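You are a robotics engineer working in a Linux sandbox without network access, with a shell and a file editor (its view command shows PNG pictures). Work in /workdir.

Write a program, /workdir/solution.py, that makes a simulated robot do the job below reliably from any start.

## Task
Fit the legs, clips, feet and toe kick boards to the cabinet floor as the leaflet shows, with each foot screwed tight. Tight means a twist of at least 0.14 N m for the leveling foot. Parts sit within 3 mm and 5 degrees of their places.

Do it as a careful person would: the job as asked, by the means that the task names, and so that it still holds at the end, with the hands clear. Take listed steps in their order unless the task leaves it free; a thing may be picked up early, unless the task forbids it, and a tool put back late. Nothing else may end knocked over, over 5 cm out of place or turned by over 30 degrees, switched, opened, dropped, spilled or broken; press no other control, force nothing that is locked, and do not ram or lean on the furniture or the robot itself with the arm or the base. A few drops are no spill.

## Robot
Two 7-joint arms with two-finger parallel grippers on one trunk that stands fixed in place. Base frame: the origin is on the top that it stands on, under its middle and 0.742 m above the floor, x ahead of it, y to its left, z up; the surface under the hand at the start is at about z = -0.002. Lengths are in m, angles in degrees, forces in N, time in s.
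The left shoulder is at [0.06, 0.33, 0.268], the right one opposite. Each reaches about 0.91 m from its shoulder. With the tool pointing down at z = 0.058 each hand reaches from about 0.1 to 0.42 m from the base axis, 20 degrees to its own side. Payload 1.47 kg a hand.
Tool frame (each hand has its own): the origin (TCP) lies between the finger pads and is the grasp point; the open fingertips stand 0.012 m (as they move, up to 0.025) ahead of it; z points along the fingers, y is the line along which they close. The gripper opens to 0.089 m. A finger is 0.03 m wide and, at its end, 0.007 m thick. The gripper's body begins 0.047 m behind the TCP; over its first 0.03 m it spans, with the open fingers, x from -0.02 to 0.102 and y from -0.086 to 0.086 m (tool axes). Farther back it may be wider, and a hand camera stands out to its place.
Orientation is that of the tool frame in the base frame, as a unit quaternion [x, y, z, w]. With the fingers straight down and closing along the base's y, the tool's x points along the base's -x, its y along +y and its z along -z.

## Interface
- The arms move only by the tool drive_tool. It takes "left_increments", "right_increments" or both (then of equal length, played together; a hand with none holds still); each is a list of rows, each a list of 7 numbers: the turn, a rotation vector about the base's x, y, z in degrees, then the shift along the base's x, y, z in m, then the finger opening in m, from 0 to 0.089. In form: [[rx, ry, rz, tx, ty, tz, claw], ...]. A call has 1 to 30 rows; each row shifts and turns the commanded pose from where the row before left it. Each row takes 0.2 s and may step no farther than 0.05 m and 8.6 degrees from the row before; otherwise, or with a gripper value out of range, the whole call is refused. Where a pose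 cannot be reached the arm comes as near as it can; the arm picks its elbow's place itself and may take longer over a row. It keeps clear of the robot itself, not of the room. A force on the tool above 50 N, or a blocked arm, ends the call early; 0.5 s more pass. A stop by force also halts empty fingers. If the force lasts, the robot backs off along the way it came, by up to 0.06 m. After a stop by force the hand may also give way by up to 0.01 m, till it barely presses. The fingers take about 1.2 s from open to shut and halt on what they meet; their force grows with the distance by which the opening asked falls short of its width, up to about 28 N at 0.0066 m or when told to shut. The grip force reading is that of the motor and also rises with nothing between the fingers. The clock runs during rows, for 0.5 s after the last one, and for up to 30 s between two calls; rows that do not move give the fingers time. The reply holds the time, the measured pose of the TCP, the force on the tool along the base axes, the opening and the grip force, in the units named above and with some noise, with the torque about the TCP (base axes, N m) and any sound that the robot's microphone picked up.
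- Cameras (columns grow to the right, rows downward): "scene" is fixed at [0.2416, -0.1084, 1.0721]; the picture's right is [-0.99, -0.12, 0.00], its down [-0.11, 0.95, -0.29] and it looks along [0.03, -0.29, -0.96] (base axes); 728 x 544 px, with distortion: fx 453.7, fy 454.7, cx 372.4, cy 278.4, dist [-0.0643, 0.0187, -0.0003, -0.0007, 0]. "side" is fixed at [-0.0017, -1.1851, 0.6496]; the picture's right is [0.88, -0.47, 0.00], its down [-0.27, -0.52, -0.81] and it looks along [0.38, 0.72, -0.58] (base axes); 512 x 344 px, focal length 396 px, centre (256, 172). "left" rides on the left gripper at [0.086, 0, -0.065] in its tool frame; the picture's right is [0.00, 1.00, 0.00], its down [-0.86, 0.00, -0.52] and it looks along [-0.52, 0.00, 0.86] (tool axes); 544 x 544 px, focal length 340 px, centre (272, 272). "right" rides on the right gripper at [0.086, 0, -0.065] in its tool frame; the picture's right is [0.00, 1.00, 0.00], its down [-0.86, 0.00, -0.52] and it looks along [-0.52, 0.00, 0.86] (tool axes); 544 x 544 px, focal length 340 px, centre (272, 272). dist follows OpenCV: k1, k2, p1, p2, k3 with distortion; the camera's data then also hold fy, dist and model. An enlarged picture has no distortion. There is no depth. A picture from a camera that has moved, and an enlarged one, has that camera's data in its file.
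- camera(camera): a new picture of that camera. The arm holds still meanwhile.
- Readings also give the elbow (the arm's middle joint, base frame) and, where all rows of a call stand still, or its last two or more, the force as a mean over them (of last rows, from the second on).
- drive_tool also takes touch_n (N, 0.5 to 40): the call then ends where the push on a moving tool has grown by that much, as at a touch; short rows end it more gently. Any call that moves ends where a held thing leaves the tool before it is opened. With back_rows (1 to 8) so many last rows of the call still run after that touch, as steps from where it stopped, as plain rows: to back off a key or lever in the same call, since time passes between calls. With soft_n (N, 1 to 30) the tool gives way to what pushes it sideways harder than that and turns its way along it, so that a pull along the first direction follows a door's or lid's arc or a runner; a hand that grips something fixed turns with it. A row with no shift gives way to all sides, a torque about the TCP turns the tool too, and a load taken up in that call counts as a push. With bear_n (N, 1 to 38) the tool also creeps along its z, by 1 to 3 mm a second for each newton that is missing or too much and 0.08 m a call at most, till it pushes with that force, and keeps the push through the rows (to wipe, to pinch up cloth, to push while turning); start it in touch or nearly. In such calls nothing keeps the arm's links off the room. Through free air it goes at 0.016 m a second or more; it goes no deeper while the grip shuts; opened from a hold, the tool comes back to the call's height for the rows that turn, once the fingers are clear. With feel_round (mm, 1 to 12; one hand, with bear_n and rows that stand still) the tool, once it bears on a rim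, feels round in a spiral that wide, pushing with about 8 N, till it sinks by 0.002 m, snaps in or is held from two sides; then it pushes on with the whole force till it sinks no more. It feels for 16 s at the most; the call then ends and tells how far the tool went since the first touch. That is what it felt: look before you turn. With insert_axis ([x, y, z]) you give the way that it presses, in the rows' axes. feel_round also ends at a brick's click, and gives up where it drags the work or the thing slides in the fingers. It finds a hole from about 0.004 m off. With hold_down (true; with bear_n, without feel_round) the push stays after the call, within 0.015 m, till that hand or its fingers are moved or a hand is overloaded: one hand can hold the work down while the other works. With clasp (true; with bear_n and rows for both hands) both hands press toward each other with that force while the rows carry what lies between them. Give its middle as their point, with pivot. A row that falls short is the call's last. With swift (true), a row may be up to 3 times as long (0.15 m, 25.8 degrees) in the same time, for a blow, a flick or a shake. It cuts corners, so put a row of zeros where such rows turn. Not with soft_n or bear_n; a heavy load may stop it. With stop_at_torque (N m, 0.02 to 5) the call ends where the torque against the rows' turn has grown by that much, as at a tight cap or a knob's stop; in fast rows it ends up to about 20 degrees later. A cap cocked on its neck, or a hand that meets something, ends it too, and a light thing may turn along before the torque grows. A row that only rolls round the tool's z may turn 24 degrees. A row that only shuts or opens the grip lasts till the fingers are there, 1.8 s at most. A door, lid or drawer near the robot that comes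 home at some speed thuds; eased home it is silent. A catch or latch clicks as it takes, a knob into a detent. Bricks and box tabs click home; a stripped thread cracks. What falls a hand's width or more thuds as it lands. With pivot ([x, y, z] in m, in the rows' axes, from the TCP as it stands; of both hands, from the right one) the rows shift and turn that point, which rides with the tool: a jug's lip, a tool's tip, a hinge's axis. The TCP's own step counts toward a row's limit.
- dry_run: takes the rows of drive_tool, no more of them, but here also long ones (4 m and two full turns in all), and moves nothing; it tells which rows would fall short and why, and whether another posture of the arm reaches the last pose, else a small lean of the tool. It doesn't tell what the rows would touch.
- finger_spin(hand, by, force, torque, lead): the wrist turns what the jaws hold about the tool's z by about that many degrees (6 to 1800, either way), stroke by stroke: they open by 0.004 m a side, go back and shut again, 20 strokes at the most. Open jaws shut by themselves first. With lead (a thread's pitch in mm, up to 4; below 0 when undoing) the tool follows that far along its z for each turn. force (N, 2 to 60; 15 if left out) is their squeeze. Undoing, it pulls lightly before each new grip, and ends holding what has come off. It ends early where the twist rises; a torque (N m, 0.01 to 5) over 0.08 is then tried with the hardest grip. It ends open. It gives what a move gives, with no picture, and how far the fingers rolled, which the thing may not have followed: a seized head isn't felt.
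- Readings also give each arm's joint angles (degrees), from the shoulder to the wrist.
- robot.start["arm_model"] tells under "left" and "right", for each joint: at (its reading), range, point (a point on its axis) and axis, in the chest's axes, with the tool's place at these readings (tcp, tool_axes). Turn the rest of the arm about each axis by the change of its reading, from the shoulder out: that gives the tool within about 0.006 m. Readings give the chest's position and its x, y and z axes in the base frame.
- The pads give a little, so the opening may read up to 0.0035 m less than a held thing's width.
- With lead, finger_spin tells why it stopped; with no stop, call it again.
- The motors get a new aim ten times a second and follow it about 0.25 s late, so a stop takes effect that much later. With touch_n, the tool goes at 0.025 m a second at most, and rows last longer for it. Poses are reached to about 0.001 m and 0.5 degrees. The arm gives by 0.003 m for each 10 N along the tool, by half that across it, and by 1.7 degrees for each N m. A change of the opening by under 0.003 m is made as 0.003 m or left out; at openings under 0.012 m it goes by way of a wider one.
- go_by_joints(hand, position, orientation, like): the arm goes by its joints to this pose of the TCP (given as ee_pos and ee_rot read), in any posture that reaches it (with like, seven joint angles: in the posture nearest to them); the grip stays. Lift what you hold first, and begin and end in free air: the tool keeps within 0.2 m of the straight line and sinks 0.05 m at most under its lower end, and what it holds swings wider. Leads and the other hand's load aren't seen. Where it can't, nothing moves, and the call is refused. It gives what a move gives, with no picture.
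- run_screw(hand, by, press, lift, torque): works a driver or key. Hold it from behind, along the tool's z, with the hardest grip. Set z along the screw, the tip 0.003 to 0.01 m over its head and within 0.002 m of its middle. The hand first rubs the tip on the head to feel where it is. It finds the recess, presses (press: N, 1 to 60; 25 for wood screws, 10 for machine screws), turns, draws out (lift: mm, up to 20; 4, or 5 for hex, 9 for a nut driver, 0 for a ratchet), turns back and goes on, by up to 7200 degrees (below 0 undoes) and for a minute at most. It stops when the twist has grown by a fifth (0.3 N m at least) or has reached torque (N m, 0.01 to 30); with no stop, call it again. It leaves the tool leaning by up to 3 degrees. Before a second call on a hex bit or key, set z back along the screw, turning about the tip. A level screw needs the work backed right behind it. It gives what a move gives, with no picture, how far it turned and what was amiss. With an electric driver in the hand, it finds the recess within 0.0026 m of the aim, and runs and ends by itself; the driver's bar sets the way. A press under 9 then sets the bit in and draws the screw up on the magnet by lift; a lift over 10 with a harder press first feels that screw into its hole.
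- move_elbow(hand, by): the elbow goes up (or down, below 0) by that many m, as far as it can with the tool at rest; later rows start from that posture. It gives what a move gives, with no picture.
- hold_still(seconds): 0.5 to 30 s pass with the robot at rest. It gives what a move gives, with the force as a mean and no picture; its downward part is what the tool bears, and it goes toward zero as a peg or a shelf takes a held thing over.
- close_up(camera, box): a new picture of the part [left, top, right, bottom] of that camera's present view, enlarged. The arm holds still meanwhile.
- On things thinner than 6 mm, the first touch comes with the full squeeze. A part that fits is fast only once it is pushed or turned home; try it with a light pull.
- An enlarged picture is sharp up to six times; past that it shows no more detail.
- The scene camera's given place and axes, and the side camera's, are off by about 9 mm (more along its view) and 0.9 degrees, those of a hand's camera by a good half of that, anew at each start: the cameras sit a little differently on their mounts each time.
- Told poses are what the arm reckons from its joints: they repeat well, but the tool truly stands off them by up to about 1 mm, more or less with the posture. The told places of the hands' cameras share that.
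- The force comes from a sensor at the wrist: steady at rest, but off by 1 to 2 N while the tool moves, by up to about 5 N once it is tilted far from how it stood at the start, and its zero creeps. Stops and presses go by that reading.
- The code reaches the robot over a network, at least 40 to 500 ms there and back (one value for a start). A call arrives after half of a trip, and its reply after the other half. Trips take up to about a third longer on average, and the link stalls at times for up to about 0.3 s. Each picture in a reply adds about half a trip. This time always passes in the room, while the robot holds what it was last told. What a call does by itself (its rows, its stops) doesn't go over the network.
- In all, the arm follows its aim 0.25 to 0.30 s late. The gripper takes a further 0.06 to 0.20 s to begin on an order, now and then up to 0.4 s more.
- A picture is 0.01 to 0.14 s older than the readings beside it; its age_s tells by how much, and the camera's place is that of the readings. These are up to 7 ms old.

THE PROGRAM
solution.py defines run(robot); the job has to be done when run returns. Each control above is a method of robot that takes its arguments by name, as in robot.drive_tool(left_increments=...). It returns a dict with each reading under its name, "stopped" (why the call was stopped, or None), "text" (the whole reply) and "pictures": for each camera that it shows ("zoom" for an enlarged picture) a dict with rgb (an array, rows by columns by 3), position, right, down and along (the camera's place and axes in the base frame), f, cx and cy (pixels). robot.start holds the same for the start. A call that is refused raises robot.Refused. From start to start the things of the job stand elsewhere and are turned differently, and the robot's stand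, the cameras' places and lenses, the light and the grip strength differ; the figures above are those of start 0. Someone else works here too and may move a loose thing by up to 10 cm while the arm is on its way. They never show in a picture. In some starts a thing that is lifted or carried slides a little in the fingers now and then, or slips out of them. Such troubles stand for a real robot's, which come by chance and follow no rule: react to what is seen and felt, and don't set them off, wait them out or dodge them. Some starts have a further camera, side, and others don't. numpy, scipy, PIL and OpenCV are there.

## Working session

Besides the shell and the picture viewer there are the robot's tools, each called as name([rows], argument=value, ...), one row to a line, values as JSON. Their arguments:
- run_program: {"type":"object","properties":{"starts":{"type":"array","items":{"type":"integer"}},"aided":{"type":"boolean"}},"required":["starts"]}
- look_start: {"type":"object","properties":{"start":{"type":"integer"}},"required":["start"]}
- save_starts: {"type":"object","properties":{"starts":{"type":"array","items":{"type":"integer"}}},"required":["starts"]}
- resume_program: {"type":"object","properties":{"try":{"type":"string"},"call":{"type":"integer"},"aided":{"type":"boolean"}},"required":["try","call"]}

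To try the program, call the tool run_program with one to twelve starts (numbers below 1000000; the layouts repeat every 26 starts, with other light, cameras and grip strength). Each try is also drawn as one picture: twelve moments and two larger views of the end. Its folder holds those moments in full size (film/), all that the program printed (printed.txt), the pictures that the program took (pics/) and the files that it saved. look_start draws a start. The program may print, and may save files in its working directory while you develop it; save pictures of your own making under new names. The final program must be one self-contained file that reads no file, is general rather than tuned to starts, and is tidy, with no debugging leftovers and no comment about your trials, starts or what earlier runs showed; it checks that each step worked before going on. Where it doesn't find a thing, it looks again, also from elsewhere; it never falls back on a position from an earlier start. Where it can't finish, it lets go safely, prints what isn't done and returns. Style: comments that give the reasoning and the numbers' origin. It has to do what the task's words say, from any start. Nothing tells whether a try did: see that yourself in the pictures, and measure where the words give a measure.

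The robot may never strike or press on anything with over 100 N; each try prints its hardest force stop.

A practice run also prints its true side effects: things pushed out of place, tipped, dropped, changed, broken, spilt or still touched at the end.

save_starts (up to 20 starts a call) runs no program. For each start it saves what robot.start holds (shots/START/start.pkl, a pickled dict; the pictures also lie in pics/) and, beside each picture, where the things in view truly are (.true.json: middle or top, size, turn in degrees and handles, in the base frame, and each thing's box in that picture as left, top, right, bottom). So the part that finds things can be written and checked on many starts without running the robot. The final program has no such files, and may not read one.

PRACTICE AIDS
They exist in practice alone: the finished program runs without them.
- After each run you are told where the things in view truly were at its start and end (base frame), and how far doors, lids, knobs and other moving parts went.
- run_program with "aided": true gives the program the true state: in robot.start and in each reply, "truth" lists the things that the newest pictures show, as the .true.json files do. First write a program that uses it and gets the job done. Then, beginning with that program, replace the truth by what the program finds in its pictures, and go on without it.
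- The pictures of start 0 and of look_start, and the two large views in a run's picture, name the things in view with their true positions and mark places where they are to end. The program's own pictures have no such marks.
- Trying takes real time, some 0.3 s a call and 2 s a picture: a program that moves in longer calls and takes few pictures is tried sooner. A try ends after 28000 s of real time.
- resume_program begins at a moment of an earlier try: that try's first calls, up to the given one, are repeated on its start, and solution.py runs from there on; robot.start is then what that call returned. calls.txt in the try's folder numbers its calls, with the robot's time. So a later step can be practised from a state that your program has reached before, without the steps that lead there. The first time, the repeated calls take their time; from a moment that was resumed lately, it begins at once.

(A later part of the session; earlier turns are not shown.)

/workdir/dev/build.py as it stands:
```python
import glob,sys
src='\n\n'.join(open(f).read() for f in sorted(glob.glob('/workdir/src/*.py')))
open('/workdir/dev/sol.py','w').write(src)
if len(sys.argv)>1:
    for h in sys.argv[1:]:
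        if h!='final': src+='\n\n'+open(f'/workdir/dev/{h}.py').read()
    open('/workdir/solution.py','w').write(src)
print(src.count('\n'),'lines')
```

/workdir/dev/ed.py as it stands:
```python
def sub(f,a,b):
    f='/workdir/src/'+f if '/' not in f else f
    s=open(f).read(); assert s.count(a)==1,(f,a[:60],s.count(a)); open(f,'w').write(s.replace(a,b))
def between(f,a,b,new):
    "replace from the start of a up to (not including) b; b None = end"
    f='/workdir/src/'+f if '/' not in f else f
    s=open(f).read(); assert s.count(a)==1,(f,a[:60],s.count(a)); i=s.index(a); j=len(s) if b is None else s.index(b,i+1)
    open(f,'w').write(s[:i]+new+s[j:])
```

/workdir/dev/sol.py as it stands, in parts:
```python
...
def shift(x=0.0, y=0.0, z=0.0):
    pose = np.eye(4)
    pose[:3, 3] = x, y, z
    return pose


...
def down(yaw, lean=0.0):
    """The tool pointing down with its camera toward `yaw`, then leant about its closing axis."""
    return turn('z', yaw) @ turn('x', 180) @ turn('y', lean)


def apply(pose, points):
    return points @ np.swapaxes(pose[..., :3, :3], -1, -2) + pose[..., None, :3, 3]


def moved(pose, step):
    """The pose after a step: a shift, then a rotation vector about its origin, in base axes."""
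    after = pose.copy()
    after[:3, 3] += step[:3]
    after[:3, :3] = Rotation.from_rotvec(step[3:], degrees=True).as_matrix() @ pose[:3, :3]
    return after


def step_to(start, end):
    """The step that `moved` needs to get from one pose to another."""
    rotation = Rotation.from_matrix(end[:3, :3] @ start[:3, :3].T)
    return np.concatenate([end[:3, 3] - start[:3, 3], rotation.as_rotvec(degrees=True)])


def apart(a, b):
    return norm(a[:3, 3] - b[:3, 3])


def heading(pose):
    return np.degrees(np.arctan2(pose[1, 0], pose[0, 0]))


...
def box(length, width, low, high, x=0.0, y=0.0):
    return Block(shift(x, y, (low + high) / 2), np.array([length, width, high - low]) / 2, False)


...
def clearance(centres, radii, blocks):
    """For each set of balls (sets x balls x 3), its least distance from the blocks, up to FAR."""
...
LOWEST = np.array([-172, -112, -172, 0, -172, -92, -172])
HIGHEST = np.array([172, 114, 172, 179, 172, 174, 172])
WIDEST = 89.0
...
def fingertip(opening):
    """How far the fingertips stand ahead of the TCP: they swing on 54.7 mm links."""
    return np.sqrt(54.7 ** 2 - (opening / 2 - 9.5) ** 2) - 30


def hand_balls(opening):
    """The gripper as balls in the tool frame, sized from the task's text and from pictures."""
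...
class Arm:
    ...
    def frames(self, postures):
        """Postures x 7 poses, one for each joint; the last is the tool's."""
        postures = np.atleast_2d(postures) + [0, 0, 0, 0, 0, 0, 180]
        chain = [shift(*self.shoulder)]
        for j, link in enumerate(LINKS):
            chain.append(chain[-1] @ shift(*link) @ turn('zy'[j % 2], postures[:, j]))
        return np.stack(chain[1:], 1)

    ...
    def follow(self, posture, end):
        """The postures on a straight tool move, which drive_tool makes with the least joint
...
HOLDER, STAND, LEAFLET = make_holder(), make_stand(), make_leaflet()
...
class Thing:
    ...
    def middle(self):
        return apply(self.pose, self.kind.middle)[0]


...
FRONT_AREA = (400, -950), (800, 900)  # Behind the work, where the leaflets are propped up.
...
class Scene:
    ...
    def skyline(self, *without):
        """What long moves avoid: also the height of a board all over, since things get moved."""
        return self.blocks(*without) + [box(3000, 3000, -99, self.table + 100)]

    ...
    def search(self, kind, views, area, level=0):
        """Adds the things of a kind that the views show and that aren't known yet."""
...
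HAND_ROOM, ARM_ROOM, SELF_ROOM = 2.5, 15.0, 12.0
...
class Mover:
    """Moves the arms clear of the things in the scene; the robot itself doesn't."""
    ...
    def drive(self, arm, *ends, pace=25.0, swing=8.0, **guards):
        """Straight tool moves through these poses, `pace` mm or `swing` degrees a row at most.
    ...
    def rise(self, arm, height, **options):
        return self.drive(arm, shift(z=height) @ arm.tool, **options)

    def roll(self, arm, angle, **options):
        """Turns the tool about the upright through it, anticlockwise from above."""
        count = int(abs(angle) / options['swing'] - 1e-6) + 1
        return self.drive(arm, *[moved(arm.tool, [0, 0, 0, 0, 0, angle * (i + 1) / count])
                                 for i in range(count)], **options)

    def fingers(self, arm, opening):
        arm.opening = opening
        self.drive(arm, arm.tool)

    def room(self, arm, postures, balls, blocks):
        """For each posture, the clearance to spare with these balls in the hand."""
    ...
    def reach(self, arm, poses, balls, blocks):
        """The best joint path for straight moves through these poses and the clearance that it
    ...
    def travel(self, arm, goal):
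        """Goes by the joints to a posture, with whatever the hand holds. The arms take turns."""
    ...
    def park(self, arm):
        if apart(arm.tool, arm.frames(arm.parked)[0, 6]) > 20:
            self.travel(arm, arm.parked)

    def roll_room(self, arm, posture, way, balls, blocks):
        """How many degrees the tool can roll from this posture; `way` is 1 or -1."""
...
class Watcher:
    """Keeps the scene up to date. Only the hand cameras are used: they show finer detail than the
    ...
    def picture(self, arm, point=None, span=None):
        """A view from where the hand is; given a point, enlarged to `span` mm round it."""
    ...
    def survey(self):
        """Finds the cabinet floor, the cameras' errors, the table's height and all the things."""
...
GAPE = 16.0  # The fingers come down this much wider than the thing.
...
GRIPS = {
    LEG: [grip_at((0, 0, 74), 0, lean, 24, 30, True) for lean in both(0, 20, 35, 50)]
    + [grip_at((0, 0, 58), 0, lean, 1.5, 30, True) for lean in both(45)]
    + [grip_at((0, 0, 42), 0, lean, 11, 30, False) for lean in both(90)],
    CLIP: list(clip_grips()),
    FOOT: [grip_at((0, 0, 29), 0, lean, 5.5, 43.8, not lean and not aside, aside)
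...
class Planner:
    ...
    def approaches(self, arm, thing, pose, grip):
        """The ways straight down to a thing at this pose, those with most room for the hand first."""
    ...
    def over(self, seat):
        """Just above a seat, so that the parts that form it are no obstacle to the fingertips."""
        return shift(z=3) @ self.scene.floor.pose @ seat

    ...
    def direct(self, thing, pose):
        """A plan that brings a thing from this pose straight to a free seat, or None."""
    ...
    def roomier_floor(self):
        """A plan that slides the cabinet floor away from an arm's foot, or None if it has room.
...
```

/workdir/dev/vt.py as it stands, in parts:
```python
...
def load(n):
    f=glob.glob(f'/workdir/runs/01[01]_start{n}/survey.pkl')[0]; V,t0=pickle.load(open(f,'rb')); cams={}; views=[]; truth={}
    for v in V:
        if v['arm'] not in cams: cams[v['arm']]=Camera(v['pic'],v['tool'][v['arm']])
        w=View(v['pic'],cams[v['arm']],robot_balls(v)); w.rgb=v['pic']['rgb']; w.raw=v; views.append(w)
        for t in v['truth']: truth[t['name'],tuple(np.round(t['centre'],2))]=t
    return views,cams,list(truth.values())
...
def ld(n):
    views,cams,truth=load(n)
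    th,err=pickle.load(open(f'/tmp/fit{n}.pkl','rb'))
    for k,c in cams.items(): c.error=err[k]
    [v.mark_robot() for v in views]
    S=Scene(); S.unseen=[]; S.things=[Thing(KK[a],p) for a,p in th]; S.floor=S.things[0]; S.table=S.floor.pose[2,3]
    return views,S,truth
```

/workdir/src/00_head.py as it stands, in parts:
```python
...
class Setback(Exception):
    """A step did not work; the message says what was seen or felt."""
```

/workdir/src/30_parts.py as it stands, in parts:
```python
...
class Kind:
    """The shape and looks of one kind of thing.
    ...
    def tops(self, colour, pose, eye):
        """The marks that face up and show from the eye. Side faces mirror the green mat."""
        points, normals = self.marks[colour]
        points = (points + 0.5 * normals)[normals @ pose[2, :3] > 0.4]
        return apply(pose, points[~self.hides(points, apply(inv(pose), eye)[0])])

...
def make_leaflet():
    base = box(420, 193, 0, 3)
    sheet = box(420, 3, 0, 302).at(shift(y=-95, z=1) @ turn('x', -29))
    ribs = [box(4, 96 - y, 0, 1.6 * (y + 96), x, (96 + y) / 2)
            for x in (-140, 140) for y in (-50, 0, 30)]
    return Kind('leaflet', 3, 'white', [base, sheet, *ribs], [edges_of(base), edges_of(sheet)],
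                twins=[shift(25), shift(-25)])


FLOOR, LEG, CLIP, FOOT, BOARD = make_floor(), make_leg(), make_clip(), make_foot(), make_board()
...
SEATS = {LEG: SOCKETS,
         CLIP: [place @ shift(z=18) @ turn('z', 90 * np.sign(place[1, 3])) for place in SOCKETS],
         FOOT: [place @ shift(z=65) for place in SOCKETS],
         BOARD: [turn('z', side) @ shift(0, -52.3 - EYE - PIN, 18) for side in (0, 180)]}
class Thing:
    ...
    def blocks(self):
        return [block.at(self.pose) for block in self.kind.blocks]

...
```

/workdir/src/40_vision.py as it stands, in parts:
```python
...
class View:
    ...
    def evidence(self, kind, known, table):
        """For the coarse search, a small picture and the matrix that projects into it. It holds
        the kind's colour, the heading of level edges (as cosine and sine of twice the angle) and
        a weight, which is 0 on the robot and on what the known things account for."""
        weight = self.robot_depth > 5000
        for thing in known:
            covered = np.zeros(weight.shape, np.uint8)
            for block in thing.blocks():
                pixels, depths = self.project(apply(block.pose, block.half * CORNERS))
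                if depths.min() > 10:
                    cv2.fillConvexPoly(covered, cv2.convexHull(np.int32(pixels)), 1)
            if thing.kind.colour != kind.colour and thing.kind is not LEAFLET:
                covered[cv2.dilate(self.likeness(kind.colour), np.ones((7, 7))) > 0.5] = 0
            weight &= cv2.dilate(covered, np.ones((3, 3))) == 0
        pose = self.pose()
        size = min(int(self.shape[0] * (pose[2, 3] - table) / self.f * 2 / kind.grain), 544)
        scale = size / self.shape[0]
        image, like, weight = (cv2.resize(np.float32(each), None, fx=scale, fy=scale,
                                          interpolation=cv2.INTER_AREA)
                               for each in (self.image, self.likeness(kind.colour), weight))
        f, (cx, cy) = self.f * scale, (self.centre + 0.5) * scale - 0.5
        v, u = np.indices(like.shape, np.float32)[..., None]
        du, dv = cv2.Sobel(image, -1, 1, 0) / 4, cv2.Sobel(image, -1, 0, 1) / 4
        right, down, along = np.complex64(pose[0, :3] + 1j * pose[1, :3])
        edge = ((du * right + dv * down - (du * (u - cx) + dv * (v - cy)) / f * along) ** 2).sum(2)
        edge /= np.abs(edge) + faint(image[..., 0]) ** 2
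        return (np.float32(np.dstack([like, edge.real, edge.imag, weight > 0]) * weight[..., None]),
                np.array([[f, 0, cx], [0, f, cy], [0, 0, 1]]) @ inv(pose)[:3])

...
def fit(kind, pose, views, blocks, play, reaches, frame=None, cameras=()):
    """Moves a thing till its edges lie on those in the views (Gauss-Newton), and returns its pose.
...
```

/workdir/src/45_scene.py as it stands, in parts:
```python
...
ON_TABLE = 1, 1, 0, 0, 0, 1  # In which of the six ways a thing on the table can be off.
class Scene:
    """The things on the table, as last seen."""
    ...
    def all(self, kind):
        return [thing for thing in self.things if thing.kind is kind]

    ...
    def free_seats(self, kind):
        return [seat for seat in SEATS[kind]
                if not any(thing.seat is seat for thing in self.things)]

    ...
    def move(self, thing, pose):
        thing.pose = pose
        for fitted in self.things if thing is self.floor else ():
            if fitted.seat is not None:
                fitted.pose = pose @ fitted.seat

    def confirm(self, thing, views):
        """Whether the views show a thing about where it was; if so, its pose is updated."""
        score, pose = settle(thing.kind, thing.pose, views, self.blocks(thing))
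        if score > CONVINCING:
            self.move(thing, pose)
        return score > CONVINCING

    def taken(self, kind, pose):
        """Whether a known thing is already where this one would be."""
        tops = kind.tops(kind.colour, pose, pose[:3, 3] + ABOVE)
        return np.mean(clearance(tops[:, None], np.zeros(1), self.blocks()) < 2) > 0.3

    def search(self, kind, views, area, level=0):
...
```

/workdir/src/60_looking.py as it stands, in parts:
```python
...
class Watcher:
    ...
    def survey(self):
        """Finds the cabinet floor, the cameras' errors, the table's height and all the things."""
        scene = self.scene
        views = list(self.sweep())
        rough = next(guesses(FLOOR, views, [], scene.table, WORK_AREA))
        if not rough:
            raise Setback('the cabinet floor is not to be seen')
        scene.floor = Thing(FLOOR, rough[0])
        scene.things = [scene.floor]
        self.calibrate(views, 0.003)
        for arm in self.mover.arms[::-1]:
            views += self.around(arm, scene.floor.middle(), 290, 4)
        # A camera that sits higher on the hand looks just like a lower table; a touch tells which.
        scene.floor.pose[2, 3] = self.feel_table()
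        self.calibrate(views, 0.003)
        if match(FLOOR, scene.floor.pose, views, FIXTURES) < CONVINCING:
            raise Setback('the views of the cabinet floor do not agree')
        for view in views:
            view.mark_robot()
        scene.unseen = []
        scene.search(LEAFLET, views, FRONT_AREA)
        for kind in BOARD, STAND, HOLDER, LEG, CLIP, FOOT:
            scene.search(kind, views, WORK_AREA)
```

View /workdir/v/a.jpg

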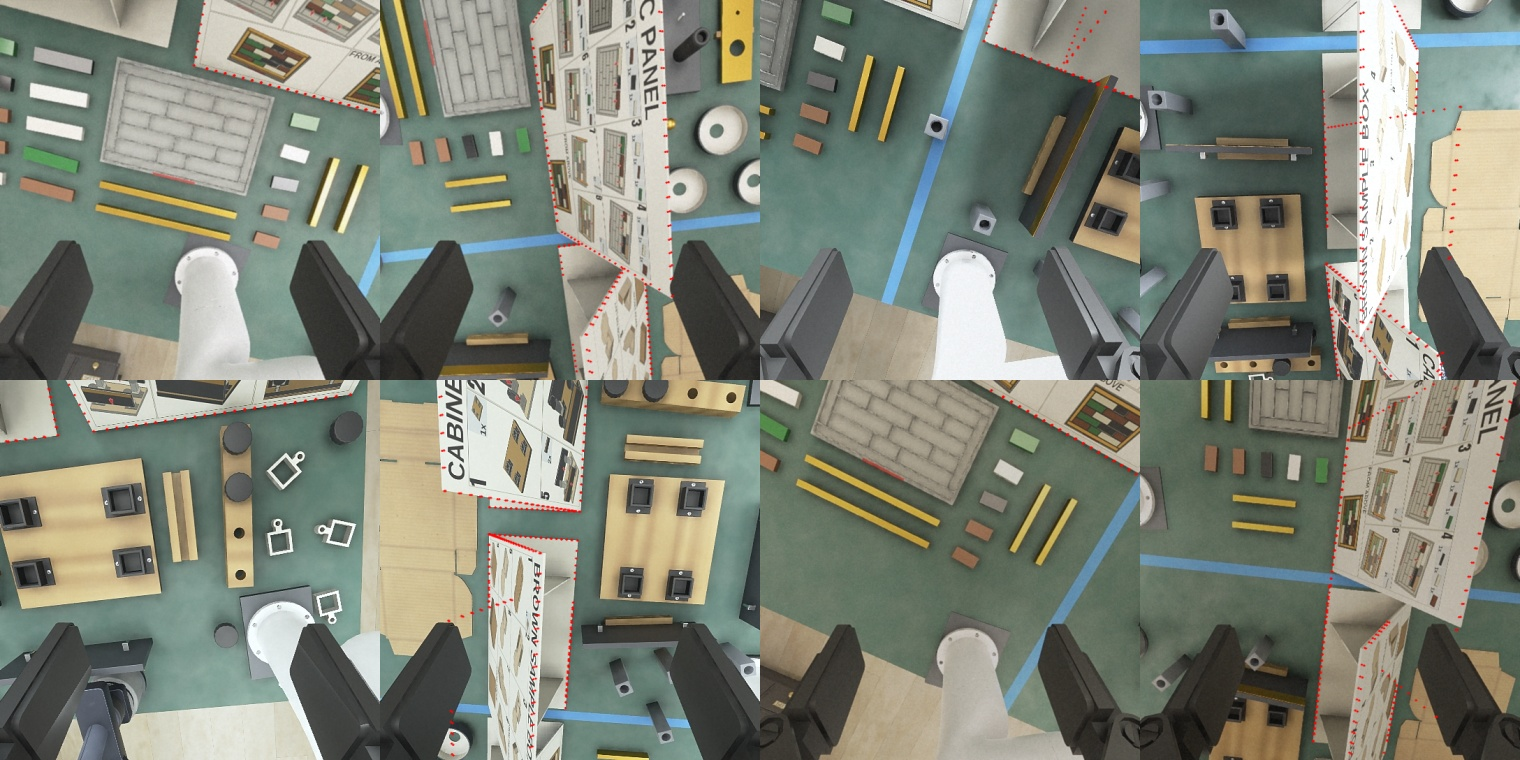

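```bash
cd /workdir && PYTHONPATH=dev python3 - <<'E'
from ed import *
sub('40_vision.py','''                if depths.min() > 10:''','''                if depths.min() > 10 and block.pose[2, 3] > table:''')
sub('40_vision.py','if thing.kind.colour != kind.colour and','if kind.colour not in thing.kind.marks and')
sub('45_scene.py','''        return np.mean(clearance(tops[:, None], np.zeros(1), self.blocks()) < 2) > 0.3
''','''        alike = [block for thing in self.all(kind) for block in thing.blocks()]
        return (np.mean(clearance(tops[:, None], np.zeros(1), self.blocks()) < 2) > 0.3
                or np.mean(clearance(apply(pose, kind.skin)[:, None], np.zeros(1), alike) < 1) > 0.05)
''')
sub('30_parts.py',"Kind('leaflet', 3,","Kind('leaflet', 4,")
E
cat > src/80_fitting.py <<'E'
# ---------------------------------------------------------------- fitting

# How far above its seat each part first meets what it goes into or over.
ENTRY = {LEG: 18, CLIP: 67, FOOT: 20, BOARD: 35}
GIVE = 0.4  # The arm and the pads yield by this many mm for each newton along the tool.
THREAD = 12.0  # A foot sits this high on the start of its thread, which has a pitch of 3 mm.
TIGHT = 0.22  # N m: half as much again as the task asks, and less than turns the whole work.


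class Fitter:
    """Takes parts and fits them."""

    def __init__(self, robot):
        self.scene = Scene()
        self.mover = Mover(robot, self.scene)
        self.watcher = Watcher(self.mover, self.scene)
        self.planner = Planner(self.mover, self.scene, self.watcher)

    def come_above(self, arm, thing, pose, grip):
        approach = self.planner.approach(arm, thing, pose, grip)
        if not approach:
            raise Setback(f'the hand has no room at the {thing.kind.name}')
        self.mover.travel(arm, approach.high)
        return approach

    def close_on(self, arm, thing, grip):
        self.mover.fingers(arm, 0)
        if not -4.5 < arm.width - grip.width < 2:  # The pads give by up to 3.5 mm.
            raise Setback(f'the fingers shut to {arm.width:.0f} mm on a {thing.kind.name}')

    def take_hold(self, arm, thing, grip):
        """Looks at a thing from high above and from close by, and grips it where it is now."""
        approach = self.come_above(arm, thing, thing.pose, grip)
        planned = thing.pose = approach.pose
        views = []
        arm.opening = grip.width + GAPE
        for last in False, True:
            views.append(self.watcher.picture(arm))
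            if not self.scene.confirm(thing, views) or apart(thing.pose, planned) > 8:
                raise Setback(f'a {thing.kind.name} is not where it was')
            tool = thing.pose @ grip.tool
            tips = apply(tool, hand_balls(arm.opening)[:, :3])[:, 2].min()
            clear = shift(z=apply(thing.pose, thing.kind.skin)[:, 2].max() - tips + 14) @ tool
            if not last:
                self.mover.drive(arm, clear)
            elif self.mover.drive(arm, clear, tool, pace=5, touch_n=5):
                raise Setback(f'the fingers met something beside a {thing.kind.name}')
        self.close_on(arm, thing, grip)
        return approach

    def pick(self, arm, thing, grip):
        approach = self.take_hold(arm, thing, grip)
        arm.held, arm.grip, arm.hold = thing, grip, inv(grip.tool)
        self.mover.rise(arm, approach.rise, pace=18)

    def let_go(self, arm):
        """Takes the load off the arm, so that it doesn't spring forward, and opens the fingers."""
        if arm.force[2] > 4:
            self.mover.rise(arm, GIVE * arm.force[2], pace=4)
        arm.held = None
        self.mover.fingers(arm, min(arm.width + GAPE, WIDEST))

    def check_hold(self, arm, views):
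        """Measures how the held thing lies between the pads; it may have slid along them."""
        pose = fit(arm.held.kind, arm.tool @ arm.hold, views, (), (3, 0.3, 3, 0.01, 5, 0.01),
                   (8, 6, 4, 2, 1, 1), frame=arm.tool)
        arm.hold = inv(arm.tool) @ pose
        arm.held.pose = pose

    def aim(self, arm, seat):
        """From high above a seat, brings the held part close over it. Returns the tool's pose for
        the part seated. Part and seat are measured in the same pictures, so that the errors of
        camera and arm cancel."""
        scene, thing = self.scene, arm.held
        kind, floor = thing.kind, scene.floor
        planned = floor.pose
        views = [self.watcher.picture(arm)]
        self.check_hold(arm, views)
        if not scene.confirm(floor, views) or apart(floor.pose, planned) > 8:
            raise Setback('the cabinet floor is not where it was')
        self.mover.drive(arm, floor.pose @ seat @ shift(z=ENTRY[kind] + 22) @ inv(arm.hold))
        mouth = (floor.pose @ seat @ shift(z=ENTRY[kind] + 15))[:3, 3]
        views = [self.watcher.picture(arm), self.watcher.picture(arm, mouth, 2.5 * kind.size)]
        self.check_hold(arm, views)
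        scene.confirm(floor, views)
        place = floor.pose @ seat
        if kind in (CLIP, FOOT):
            # A leg is loose in its socket: its top can be some millimetres off.
            leg = min(scene.all(LEG), key=lambda leg: apart(leg.pose, place))
            top = leg.pose @ shift(z=85)
            seen = fit(LEG, leg.pose, views, scene.blocks(leg), (2, 2, 0.003, 1, 1, 2),
                       (5, 3, 2, 1, 1), frame=top) @ shift(z=85)
            place = moved(place, step_to(top, seen) * ON_TABLE)
        return place @ inv(arm.hold)

    def set_in(self, arm, seated, entry, depth):
        """Lowers the held part till it touches; it has to get `depth` mm past the mouth."""
        def past():
            return entry - (arm.tool[2, 3] - seated[2, 3])

        self.mover.drive(arm, shift(z=entry + 6) @ seated)
        self.mover.drive(arm, shift(z=entry + 5) @ seated, shift(z=entry - 22) @ seated, pace=2,
                         touch_n=4)
        if past() < depth:
            self.mover.drive(arm, arm.tool, bear_n=9, feel_round=4, insert_axis=[0, 0, -1])
        if past() < depth:
            raise Setback(f'a {arm.held.kind.name} stopped {past():.1f} mm into its place')

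    def push(self, arm, end, force):
        """Goes on toward a pose and beyond it, till the push has grown by `force`."""
        return self.mover.drive(arm, shift(z=-3 - GIVE * force) @ end, pace=3, touch_n=force)

    def seat(self, arm, seat):
        thing = arm.held
        thing.seat, thing.pose = seat, self.scene.floor.pose @ seat
        return thing

    def fit_leg(self, arm, seat):
        approach = self.come_above(arm, arm.held, self.planner.over(seat), arm.grip)
        seated = self.aim(arm, inv(self.planner.over(np.eye(4))) @ approach.pose)
        self.set_in(arm, seated, ENTRY[LEG], 4)
        self.push(arm, seated, 20)
        leg = self.seat(arm, seat)
        leg.home = arm.tool[2, 3] - seated[2, 3] < 2
        self.let_go(arm)
        self.mover.rise(arm, approach.rise)

    def fit_clip(self, arm, seat):
        approach = self.come_above(arm, arm.held, self.planner.over(seat), arm.grip)
        seated = self.aim(arm, seat)
        self.set_in(arm, seated, ENTRY[CLIP], -3)
        # The clip is a tight fit from the first millimetres on, so only a push tells if it is on.
        if self.mover.drive(arm, shift(z=40) @ seated, pace=3, touch_n=40):
            raise Setback('a clip did not go onto its leg')
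        self.push(arm, seated, 15)
        clip = self.seat(arm, seat)
        self.let_go(arm)
        rim = clip.pose[2, 3] + 14 + fingertip(34)
        upright = shift(*seated[:2, 3], rim) @ down(heading(seated))
        self.mover.drive(arm, shift(z=12) @ upright)
        self.mover.fingers(arm, 34)
        self.push(arm, upright, 38)
        clip.home = arm.tool[2, 3] - rim < 2
        self.let_go(arm)
        self.mover.rise(arm, approach.rise - 10)

    def fit_foot(self, arm, seat):
        foot, grip = arm.held, arm.grip
        balls, obstacles = grip.balls(), self.scene.obstacles(foot)
        options = []
        for approach in self.planner.approaches(arm, foot, self.planner.over(seat), grip):
            options.append((self.mover.roll_room(arm, approach.low, -1, balls, obstacles), approach))
        if not options:
            raise Setback('the hand has no room over a leg')
        stroke, approach = max(options, key=first)
        self.mover.travel(arm, approach.high)
        seated = self.aim(arm, inv(self.planner.over(np.eye(4))) @ approach.pose)
        self.set_in(arm, seated, ENTRY[FOOT], 5)
        self.seat(arm, seat)
        self.screw(arm, foot, grip, arm.tool[2, 3] - seated[2, 3])
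        self.let_go(arm)
        self.mover.rise(arm, 80)

    def screw(self, arm, foot, grip, height):
        """Turns a gripped foot down its thread, stroke by stroke, and tightens it."""
        mover = self.mover
        balls, obstacles = grip.balls(), self.scene.obstacles(foot, *self.scene.all(LEG))
        turned, quick = 0, 1200
        while turned < 2200:
            stroke = mover.roll_room(arm, arm.joints, -1, balls, obstacles)
            fast = np.clip(quick - turned, 0, stroke)
            if fast and mover.roll(arm, -fast, swing=20, bear_n=3, stop_at_torque=0.1):
                break
            if fast < stroke and mover.roll(arm, fast - stroke, swing=2.5, bear_n=6, stop_at_torque=0.1):
                break
            turned += stroke
            self.let_go(arm)
            mover.roll(arm, mover.roll_room(arm, arm.joints, 1, balls, obstacles), swing=23)
            self.close_on(arm, foot, grip)
        for _ in range(15):
            if arm.torque[2] > TIGHT:
                foot.home = True
                return
            mover.roll(arm, -1, swing=0.5, bear_n=8)

    def fit_board(self, arm, seat):
        approach = self.come_above(arm, arm.held, self.planner.over(seat), arm.grip)
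        seated = self.aim(arm, seat)
        # The board's lower edge passes the eyes with only 2 mm to spare, so it comes from outside.
        outside = shift(*-4 * (self.scene.floor.pose @ seat)[:3, 1]) @ seated
        if self.mover.drive(arm, shift(z=ENTRY[BOARD] + 10) @ outside, shift(z=26) @ outside, pace=5,
                            touch_n=5):
            raise Setback('a board met something on its way down')
        self.set_in(arm, seated, 14, -3)
        self.push(arm, seated, 30)
        board = self.seat(arm, seat)
        board.home = arm.tool[2, 3] - seated[2, 3] < 2
        self.let_go(arm)
        self.mover.rise(arm, approach.rise)

    def set_down(self, arm, goal):
        thing = arm.held
        approach = self.come_above(arm, thing, goal, arm.grip)
        self.check_hold(arm, [self.watcher.picture(arm)])
        tool = approach.pose @ inv(arm.hold)
        self.mover.drive(arm, shift(z=12) @ tool)
        self.mover.drive(arm, shift(z=-3) @ tool, pace=2, touch_n=2.5)
        thing.pose = approach.pose
        self.let_go(arm)
        self.mover.rise(arm, approach.rise)

    def make_room(self):
        plan = self.planner.roomier_floor()
        if plan:
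            floor, arm = plan.thing, plan.arm
            slide = plan.goal @ inv(floor.pose)
            approach = self.take_hold(arm, floor, plan.grip)
            gripped = arm.tool
            self.mover.drive(arm, slide @ gripped, pace=4, touch_n=15)
            self.scene.move(floor, shift(*step_to(gripped, arm.tool)[:2]) @ floor.pose)
            self.let_go(arm)
            self.mover.rise(arm, approach.rise)

    def fit_next(self, kind):
        planner = self.planner
        loose = self.scene.loose(kind)
        plan = next(filter(None, (planner.direct(thing, thing.pose) for thing in loose)), None)
        if plan:
            self.pick(plan.arm, plan.thing, plan.grip)
            fitting = {LEG: self.fit_leg, CLIP: self.fit_clip, FOOT: self.fit_foot,
                       BOARD: self.fit_board}[kind]
            fitting(plan.arm, plan.goal)
            return
        plan = next(filter(None, map(planner.detour, loose)), None)
        if not plan:
            raise Setback(f'no {kind.name} can be taken')
        self.pick(plan.arm, plan.thing, plan.grip)
        self.set_down(plan.arm, plan.goal)

    def work(self):
        for arm in self.mover.arms:
            if arm.tool[2, 3] < 345 and arm.tool[0, 3] > 250:
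                self.mover.rise(arm, 350 - arm.tool[2, 3])
        self.watcher.survey()
        self.make_room()
        for kind in SEATS:
            while self.scene.free_seats(kind):
                self.fit_next(kind)
        for arm in self.mover.arms:
            self.mover.park(arm)


def run(robot):
    Fitter(robot).work()
E
python3 dev/build.py; export OMP_NUM_THREADS=1; python3 dev/t_search.py 16 8 & python3 dev/t_search.py 9 23; wait
```

```text
1619 lines
16 33s  |leaf 57 45 (5) |boar 64 55 (5) |stan 70 69 (23) |hold 43 (0) |leg 68 67 63 61 (23) |clip 77 69 68 66 (36) |foot 65 64 62 60 (32)
8 39s  |leaf 37 35 33 (0) |boar 56 51 (20) |stan 72 64 (25) |hold 60 (0) |leg 57 51 48 46 (23) |clip 55 51 46 43 (40) |foot 68 65 62 58 (15)
9 46s  |leaf 58 45 (8) |boar 58 52 (8) |stan 76 68 (27) |hold 60 (0) |leg 69 65 62 60 (22) |clip 75 70 68 68 (44) |foot 68 61 55 46t90 (27)
23 45s  |leaf 56 55 48 (10) |boar 53 50 (8) |stan 73 65 (24) |hold 79 (0) |leg 60 57 56 54 (26) |clip 66 61 59 57 (20) |foot 58 55 52:3t90 49t90 (26)
```

```bash
cd /workdir && PYTHONPATH=dev python3 - <<'E'
from ed import *
sub('60_looking.py','''        scene.unseen = []
        scene.search(LEAFLET, views, FRONT_AREA)
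''','''        scene.unseen = []
        scene.search(LEAFLET, views, FRONT_AREA)
        scene.unseen = [box(600, 800, 0, 275, 740, 860)]  # Their row goes on out of sight.
''')
E
python3 dev/build.py; cat > dev/t_plan.py <<'E'
import sys; sys.path.insert(0,'/workdir/dev')
from vt import *
class Rb: start=pickle.load(open('/workdir/shots/0/start.pkl','rb'))
class W: pass
for n in map(int,sys.argv[1:]):
    views,S,truth=ld(n); M=Mover(Rb,S); w=W(); w.overview=views; P=Planner(M,S,w); t0=time.time(); line=''
    for a in M.arms: a.joints=a.parked
    p=P.roomier_floor()
    if p: line+=' slide%s'%step_to(S.floor.pose,p.goal)[:2].round(); S.move(S.floor,p.goal)
    for kind in SEATS:
        line+=' |'+kind.name
        for _ in range(10):
            if not S.free_seats(kind): break
            L=S.loose(kind); p=next(filter(None,(P.direct(t,t.pose) for t in L)),None)
            gi=lambda p:[i for i,g in enumerate(GRIPS[kind]) if g is p.grip][0]
            if p:
                line+=' %s%d'%(p.arm.name[0],gi(p))
                if kind is FOOT: line+='(%d)'%max(M.roll_room(p.arm,a.low,-1,p.grip.balls(),S.obstacles(p.thing)) for a in P.approaches(p.arm,p.thing,P.over(p.goal),p.grip))
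                p.thing.seat=p.goal; p.thing.pose=S.floor.pose@p.goal; continue
            p=next(filter(None,map(P.detour,L)),None)
            if not p: line+=' STUCK%s'%[t.middle().round().tolist() for t in L]; break
            line+=' via%s%d%s'%(p.arm.name[0],gi(p),[*p.goal[:2,3].round().tolist(),round(np.degrees(np.arccos(p.goal[2,2])))]); p.thing.pose=p.goal
    print(n,'%.0fs'%(time.time()-t0),line)
E
export OMP_NUM_THREADS=1; python3 dev/t_plan.py 0 2 13 16 1 4 & python3 dev/t_plan.py 7 8 9 19 21 23; wait
```

```text
1620 lines
0 4s  slide[10.  3.] |leg r0 r1 r0 r0 |clip r0 r0 r0 r0 |foot r0(320) r0(320) r0(320) r0(320) |board r0 r6
2 5s  |leg l0 l2 r3 r0 |clip r0 r0 r0 viar21[160.0, 10.0, 0] r1 |foot r0(320) r0(320) viar10[266.0, -580.0, 51] r0(170) STUCK[[493.0, -410.0, 20.0]] |board r0 r0
13 5s  |leg r0 r0 r0 r0 |clip r0 r0 r0 r0 |foot r0(320) r0(320) r0(210) viar11[340.0, 126.0, 51] l0(320) |board r0 r0
16 7s  |leg l0 l0 r2 l0 |clip r0 STUCK[[93.0, -423.0, -2.0], [232.0, -440.0, -2.0], [240.0, -345.0, -2.0]] |foot r0(320) r0(320) r0(320) STUCK[[81.0, -227.0, 8.0]] |board r20 l0
1 24s  slide[29. -8.] |leg r0 r0 r2 r2 |clip r0 r0 STUCK[[198.0, -651.0, -2.0], [493.0, -669.0, -2.0]] |foot r0(320) r0(20) r0(320) r0(200) |board r0 r0
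4 9s  slide[20.  0.] |leg r0 r0 r0 r0 |clip r0 r0 r0 r0 |foot r0(320) r0(320) r0(190) viar4[100.0, -640.0, 0] r0(320) |board r0 r3
7 5s  |leg r0 l0 l0 r0 |clip r0 r0 r0 viar3[110.0, -100.0, 0] r0 |foot r0(320) r0(320) r0(210) viar5[100.0, -600.0, 0] r0(320) |board r0 r0
8 5s  |leg r4 r1 r0 r0 |clip r0 r0 r0 r0 |foot r0(320) r0(320) r0(320) r0(320) |board r0 r0
9 6s  |leg l0 r0 l0 l1 |clip r0 r0 viar2[110.0, 100.0, 0] l0 viar2[110.0, 100.0, 0] l0 |foot l0(320) r0(320) vial45[110.0, 110.0, 51] l0(320) STUCK[[381.0, -259.0, 18.0]] |board l0 r0
19 9s  slide[35. 20.] |leg r0 r1 r0 r1 |clip r0 r0 r0 STUCK[[179.0, -644.0, 6.0]] |foot r0(320) r0(170) r0(210) r0(320) |board r0 r26
21 26s  slide[ 35. -20.] |leg r0 r1 l2 r1 |clip r0 STUCK[[189.0, -776.0, -2.0], [304.0, -797.0, -2.0], [385.0, -757.0, -2.0]] |foot r0(320) r0(60) viar3[360.0, -20.0, 0] r0(60) viar3[360.0, -20.0, 0] r0(320) |board r0 r0
23 5s  slide[10.  3.] |leg r0 r0 r0 r0 |clip r0 r0 r0 r1 |foot r0(320) r0(320) viar4[360.0, 60.0, 0] r0(190) viar4[360.0, 60.0, 0] r0(320) |board r0 r2
```

```bash
cd /workdir
cat > dev/h_self.py <<'E'
import pickle
def run(robot):
    S=Scene(); m=Mover(robot,S); out=[]; rng=np.random.default_rng(1); arm=m.arms[0]
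    m.rise(m.arms[1],60)
    for yaw in range(-150,151,30):
        T0=shift(330,-330,330)@down(yaw)
        r=m.reach(arm,[T0],hand_balls(89),S.skyline())
        if not r: print('no',yaw); continue
        m.travel(arm,r[0][0])
        for lean in (0,20,-20,40,-40):
            if lean and (down(yaw,lean)[0,2]>-0.1): continue
            for z in (30,70,135,210):
                def tool(r): return shift(60+r,-330,z)@down(yaw,lean)
                def ok(r):
                    P=[arm.tool,tool(260),tool(r)]; rows=[]
                    for a,b in zip(P,P[1:]):
                        s=step_to(a,b); rows.append([*map(float,s[3:]),*map(float,s[:3]/1000),0.05])
                    t=robot.dry_run(right_increments=rows)['text']
                    return 'every row is in reach' in t,t
                lo,hi=20,212; txt=''
                while hi-lo>3.1:
                    mid=(lo+hi)/2; o,t=ok(mid)
                    if o: hi=mid
                    else: lo=mid; txt=t
                out.append((yaw,lean,z,hi,arm.joints,txt))
    pickle.dump(out,open('self.pkl','wb'))
E
python3 dev/build.py h_self
```

```text
1648 lines
```

run_program(starts=[0])

```text
start 0: the program ran to its end; ended at 69 s after 722 calls; force stops 0; side effects: none; picture: runs/012_start0/film.png
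truly, at the start (base frame, m): cabinet floor middle [0.32, -0.337, 0.018], turned -90.0 degrees; cabinet leg middle [0.086, -0.201, 0.041], turned 29.0 degrees; toe kick clip middle [0.363, -0.825, 0.005], turned -104.0 degrees; cabinet leg middle [0.314, -0.07, 0.041], turned -90.0 degrees; toe kick clip middle [0.144, -0.527, 0.005], turned 143.0 degrees; cabinet leg middle [0.297, 0.017, 0.041], turned 16.0 degrees; toe kick clip middle [0.259, -0.791, 0.005], turned -30.0 degrees; cabinet leg middle [0.156, -0.091, 0.041], turned 37.0 degrees; toe kick clip middle [0.454, -0.785, 0.005], turned -35.0 degrees; toe kick board middle [0.328, -0.154, 0.048], turned -176.0 degrees; toe kick board middle [0.339, -0.53, 0.048], turned 3.0 degrees; leveling foot middle [0.197, -0.609, 0.02], turned -153.0 degrees; leveling foot middle [0.105, -0.663, 0.016], turned 11.0 degrees; leveling foot middle [0.233, -0.709, 0.016], turned -85.0 degrees; leveling foot middle [0.366, -0.72, 0.016], turned -25.0 degrees; leaflet middle [0.588, -0.132, 0.131], turned 91.0 degrees
truly, at the end (base frame, m): cabinet floor middle [0.32, -0.337, 0.018], turned -90.0 degrees; cabinet leg middle [0.086, -0.201, 0.041], turned 29.0 degrees; toe kick clip middle [0.363, -0.825, 0.005], turned -104.0 degrees; cabinet leg middle [0.314, -0.07, 0.041], turned -90.0 degrees; toe kick clip middle [0.144, -0.527, 0.005], turned 143.0 degrees; cabinet leg middle [0.297, 0.017, 0.041], turned 16.0 degrees; toe kick clip middle [0.259, -0.791, 0.005], turned -30.0 degrees; cabinet leg middle [0.156, -0.091, 0.041], turned 37.0 degrees; toe kick clip middle [0.454, -0.785, 0.005], turned -35.0 degrees; toe kick board middle [0.328, -0.154, 0.048], turned -176.0 degrees; toe kick board middle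 [0.339, -0.53, 0.048], turned 3.0 degrees; leveling foot middle [0.197, -0.609, 0.02], turned -153.0 degrees; leveling foot middle [0.105, -0.663, 0.016], turned 11.0 degrees; leveling foot middle [0.233, -0.709, 0.016], turned -85.0 degrees; leveling foot middle [0.366, -0.72, 0.016], turned -25.0 degrees; board stand middle [0.327, -0.147, 0.007], turned 4.0 degrees
```

```bash
cd /workdir && cat > dev/t_self.py <<'E'
import sys; sys.path.insert(0,'/workdir/dev')
from vt import *
import collections,re
class Rb: start=pickle.load(open('/workdir/shots/0/start.pkl','rb'))
O=pickle.load(open('/workdir/runs/012_start0/self.pkl','rb')); M=Mover(Rb,Scene()); a=M.arms[0]; M.arms[1].joints=M.arms[1].parked
if len(sys.argv)>1: print(collections.Counter(re.sub(r'[-\d.]+','#',o[5])[:260] for o in O).most_common(4))
rows=collections.defaultdict(str)
for yaw,lean,z,r,q,txt in O:
    p=a.follow(q,shift(320,-330,z)@down(yaw,lean))
    if p is None: rows[yaw,lean]+='   -'; continue
    q=p[-1]; R=[];Q=[]
    for x in range(256,20,-4):
        p=a.follow(q,shift(60+x,-330,z)@down(yaw,lean))
        if p is None: break
        q=p[-1]; R.append(x); Q.append(q)
    g=M.room(a,np.array(Q),hand_balls(50),[]); R=np.array(R)
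    mine=R[np.argmin(np.r_[g>=0,False])-1]
    rows[yaw,lean]+='  z%d: %3.0f mine %3d gap %3.0f'%(z,r,mine,np.interp(r,R[::-1],g[::-1])+SELF_ROOM)
for k,v in rows.items(): print('%4d %3d'%k,v)
E
python3 dev/t_self.py v
```

```text
[("right hand would fall short: row # (row #: the arm would meet the robot's body; short by # m and # degrees; no clear posture reaches the last pose from here; it does with the tool turned by [#, #, #] degrees about the base axes)", 81), ('right hand would fall short: row # (row #: joint # at its end (# is at the shoulder); short by # m and # degrees; another posture of the arm reaches the last pose)', 15), ("right hand would fall short: row # (row #: the arm would meet the robot's body; short by # m and # degrees; another posture of the arm reaches the last pose)", 10), ('right hand would fall short: row # (row #: joint #, # at its end (# is at the shoulder); short by # m and # degrees; another posture of the arm reaches the last pose)', 3)]
-150   0   z30: 197 mine 220 gap  44  z70: 185 mine 212 gap  44  z135: 143 mine 168 gap  23  z210: 149 mine 152 gap  10
-150  20   z30: 137 mine 140 gap  17  z70: 134 mine 136 gap  11  z135: 125 mine 132 gap   6  z210: 119 mine 120 gap  13
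-150  40    -  z70: 116 mine 104 gap  25  z135: 101 mine 104 gap   9  z210:  95 mine  96 gap  14
-120   0   z30: 176 mine 220 gap  36  z70: 158 mine 212 gap  36  z135: 134 mine 168 gap  36  z210: 131 mine 140 gap   7
-120  20   z30: 137 mine 164 gap  44  z70: 137 mine 152 gap  42  z135: 125 mine 116 gap  22  z210: 122 mine 116 gap  18
-120  40   z30: 134 mine 116 gap  31  z70: 137 mine 116 gap  35  z135: 125 mine 116 gap  22  z210: 119 mine 116 gap  17
 -90   0   z30: 173 mine 220 gap  36  z70: 158 mine 212 gap  36  z135: 155 mine 168 gap  29  z210: 152 mine 152 gap  13
 -60   0   z30: 173 mine 220 gap  36  z70: 158 mine 212 gap  36  z135: 131 mine 168 gap  36  z210: 134 mine 132 gap  17
 -60 -20   z30: 137 mine 164 gap  43  z70: 137 mine 152 gap  42  z135: 125 mine 116 gap  22  z210: 119 mine 116 gap  16
 -60 -40   z30: 134 mine 116 gap  31  z70: 137 mine 116 gap  35  z135: 125 mine 116 gap  22  z210: 116 mine 116 gap  14
 -30   0   z30: 173 mine 220 gap  46  z70: 158 mine 212 gap  46  z135: 128 mine 168 gap  46  z210: 110 mine 108 gap  15
 -30 -20   z30: 113 mine 140 gap  51  z70: 116 mine 128 gap  45  z135: 104 mine  96 gap  21  z210:  92 mine  92 gap  13
 -30 -40   z30: 113 mine  96 gap  29  z70: 116 mine  96 gap  33  z135: 107 mine  96 gap  24  z210:  92 mine  96 gap  11
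   0   0   z30: 173 mine 220 gap  52  z70: 158 mine 212 gap  52  z135: 128 mine 168 gap  54  z210: 119 mine 116 gap  17
   0 -20   z30:  95 mine 132 gap  54  z70:  98 mine 120 gap  45  z135:  83 mine  88 gap   8  z210:  77 mine  80 gap  12
   0 -40   z30:  83 mine  64 gap  29  z70:  86 mine  60 gap  32  z135:  74 mine  64 gap  22  z210:  65 mine  60 gap  16
  30   0   z30: 173 mine 220 gap  45  z70: 158 mine 212 gap  45  z135: 131 mine 168 gap  45  z210: 119 mine 112 gap  20
  30 -20   z30: 113 mine 140 gap  49  z70: 116 mine 128 gap  45  z135: 101 mine  96 gap  19  z210:  98 mine  92 gap  18
  30 -40   z30: 113 mine  96 gap  29  z70: 116 mine  96 gap  33  z135: 101 mine  96 gap  18  z210:  95 mine  96 gap  14
  60   0   z30: 173 mine 220 gap  36  z70: 158 mine 212 gap  36  z135: 134 mine 168 gap  36  z210: 131 mine 140 gap   6
  60 -20   z30: 137 mine 164 gap  43  z70: 137 mine 152 gap  42  z135: 125 mine 116 gap  22  z210: 122 mine 116 gap  18
  60 -40   z30: 137 mine 116 gap  34  z70: 137 mine 116 gap  35  z135: 125 mine 116 gap  22  z210: 113 mine 116 gap  11
  90   0   z30: 173 mine 220 gap  36  z70: 161 mine 212 gap  36  z135: 152 mine 168 gap  29  z210: 152 mine 152 gap  13
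 120   0   z30: 173 mine 220 gap  36  z70: 158 mine 212 gap  36  z135: 131 mine 168 gap  36  z210: 140 mine 132 gap  22
 120  20   z30: 137 mine 164 gap  43  z70: 137 mine 152 gap  41  z135: 125 mine 124 gap  15  z210: 119 mine 116 gap  16
 120  40   z30: 134 mine 116 gap  31  z70: 137 mine 116 gap  35  z135: 125 mine 116 gap  22  z210: 116 mine 116 gap  14
 150   0   z30: 173 mine 220 gap  44  z70: 158 mine 212 gap  44  z135: 143 mine 168 gap  23  z210: 140 mine 160 gap  -6
 150  20   z30: 134 mine 140 gap  17  z70: 131 mine 136 gap   9  z135: 125 mine 136 gap   3  z210: 104 mine 120 gap  -0
 150  40    -  z70: 116 mine 104 gap  25  z135: 107 mine 104 gap  15  z210:  89 mine  96 gap   9
```

```bash
cd /workdir && python3 - <<'E'
import pickle
s=pickle.load(open('shots/0/start.pkl','rb')); print(s['arm_model']['right']['range'],s['arm_model']['left']['range'])
O=pickle.load(open('/workdir/runs/012_start0/self.pkl','rb'))
for o in O:
    if o[0] in (0,90) and o[2]<200: print(o[:4],o[5][40:250])
E
```

```text
[[-175.0, 175.0], [-116.0, 118.0], [-175.0, 175.0], [-3.0, 181.0], [-175.0, 175.0], [-95.0, 178.0], [-175.0, 175.0]] [[-175.0, 175.0], [-116.0, 118.0], [-175.0, 175.0], [-3.0, 181.0], [-175.0, 175.0], [-95.0, 178.0], [-175.0, 175.0]]
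(0, 0, 30, 173.0) 2: joint 4 at its end (1 is at the shoulder); short by 0.01 m and 0.0 degrees; another posture of the arm reaches the last pose)
(0, 0, 70, 158.0) 2: joint 4 at its end (1 is at the shoulder); short by 0.007 m and 0.0 degrees; another posture of the arm reaches the last pose)
(0, 0, 135, 128.0) 2: the arm would meet the robot's body; short by 0.006 m and 0.0 degrees; no clear posture reaches the last pose from here; it does with the tool turned by [15.0, 0.0, 0.0] degrees about the base axes)
(0, -20, 30, 95.0) 2: the arm would meet the robot's body; short by 0.005 m and 0.0 degrees; no clear posture reaches the last pose from here; it does with the tool turned by [-10.0, 11.0, 4.0] degrees about the base axes)
(0, -20, 70, 98.0) 2: joint 4 at its end (1 is at the shoulder); short by 0.008 m and 0.0 degrees; no clear posture reaches the last pose from here; it does with the tool turned by [-14.0, 0.0, 5.0] degrees about the base axes)
(0, -20, 135, 83.0) 2: the arm would meet the robot's body; short by 0.006 m and 0.0 degrees; no clear posture reaches the last pose from here; it does with the tool turned by [-10.0, 11.0, 4.0] degrees about the base axes)
(0, -40, 30, 83.0) 2: the arm would meet the robot's body; short by 0.006 m and 0.0 degrees; no clear posture reaches the last pose from here)
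(0, -40, 70, 86.0) 2: the arm would meet the robot's body; short by 0.004 m and 0.0 degrees; no clear posture reaches the last pose from here)
(0, -40, 135, 74.0) 2: the arm would meet the robot's body; short by 0.006 m and 0.0 degrees; no clear posture reaches the last pose from here)
(90, 0, 30, 173.0) 2: joint 4 at its end (1 is at the shoulder); short by 0.011 m and 0.0 degrees; another posture of the arm reaches the last pose)
(90, 0, 70, 161.0) 2: the arm would meet the robot's body; short by 0.006 m and 0.0 degrees; no clear posture reaches the last pose from here; it does with the tool turned by [0.0, 15.0, 0.0] degrees about the base axes)
(90, 0, 135, 152.0) 2: the arm would meet the robot's body; short by 0.008 m and 0.0 degrees; no clear posture reaches the last pose from here; it does with the tool turned by [0.0, 15.0, 0.0] degrees about the base axes)
```

```bash
cd /workdir && cat > dev/t_self.py <<'E'
import sys; sys.path.insert(0,'/workdir/dev')
from vt import *
import collections,re
class Rb: start=pickle.load(open('/workdir/shots/0/start.pkl','rb'))
O=pickle.load(open('/workdir/runs/012_start0/self.pkl','rb')); M=Mover(Rb,Scene()); a=M.arms[0]; M.arms[1].joints=M.arms[1].parked
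HIGHEST[:]=[175,118,175,183,175,178,175]; LOWEST[:]=[-175,-116,-175,-3,-175,-95,-175]
rows=collections.defaultdict(str); H=hand_balls(89)
for yaw,lean,z,r,q,txt in O:
    if 'body' not in txt or yaw<0: continue
    p=a.follow(q,shift(320,-330,z)@down(yaw,lean))
    p=p if p is None else a.follow(p[-1],shift(60+r,-330,z)@down(yaw,lean))
    if p is None: continue
    g=M.room(a,p[-1:],H,[])[0]+SELF_ROOM
    c=apply(a.frames(p[-1])[0,6],H[:,:3]); d=norm(c[:,:2]-[60,-330],axis=1)-H[:,3]; d[c[:,2]>300]=999; i=d.argmin()
    rows[yaw,lean]+=' | z%3d r%3.0f gap %2.0f ax %2.0f@%3.0f'%(z,r,g,d[i],c[i,2])
for k,v in rows.items(): print('%4d %3d'%k,v)
E
python3 dev/t_self.py v
```

```text
   0   0  | z135 r128 gap 19 ax 70@227 | z210 r119 gap 17 ax 89@295
   0 -20  | z135 r 83 gap  8 ax 59@234 | z210 r 77 gap 12 ax 74@271
   0 -40  | z 30 r 83 gap 29 ax 80@ 31 | z 70 r 86 gap 32 ax 82@ 71 | z135 r 74 gap 22 ax 73@136 | z210 r 65 gap 16 ax 66@211
  30   0  | z135 r131 gap 29 ax 79@241 | z210 r119 gap 20 ax 79@295
  30 -20  | z 70 r116 gap 34 ax 83@ 66 | z135 r101 gap 19 ax 70@131 | z210 r 98 gap 18 ax 67@206
  30 -40  | z 30 r113 gap 29 ax 80@ 31 | z 70 r116 gap 33 ax 83@ 71 | z135 r101 gap 18 ax 69@136 | z210 r 95 gap 14 ax 64@211
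  60   0  | z135 r134 gap 17 ax 67@205 | z210 r131 gap  6 ax 64@280
  60 -20  | z 70 r137 gap 33 ax 84@ 75 | z135 r125 gap 22 ax 72@140 | z210 r122 gap 18 ax 69@215
  60 -40  | z 30 r137 gap 34 ax 85@ 31 | z 70 r137 gap 35 ax 85@ 71 | z135 r125 gap 22 ax 73@136 | z210 r113 gap 11 ax 61@211
  90   0  | z135 r152 gap 14 ax 63@205 | z210 r152 gap 13 ax 63@280
 120   0  | z135 r131 gap 15 ax 64@205 | z210 r140 gap 22 ax 72@280
 120  20  | z 70 r137 gap 33 ax 84@ 75 | z135 r125 gap 15 ax 72@140 | z210 r119 gap 16 ax 66@215
 120  40  | z 30 r134 gap 31 ax 82@ 31 | z 70 r137 gap 35 ax 85@ 71 | z135 r125 gap 22 ax 73@136 | z210 r116 gap 14 ax 64@211
 150   0  | z135 r143 gap  2 ax 53@216 | z210 r140 gap -6 ax 51@291
 150  20  | z 30 r134 gap 12 ax 62@139 | z 70 r131 gap  9 ax 60@179 | z135 r125 gap  3 ax 54@244 | z210 r104 gap -0 ax 72@206
 150  40  | z 30 r113 gap 23 ax 72@153 | z 70 r116 gap 25 ax 75@193 | z135 r107 gap 15 ax 66@258 | z210 r 89 gap  9 ax 59@211
```

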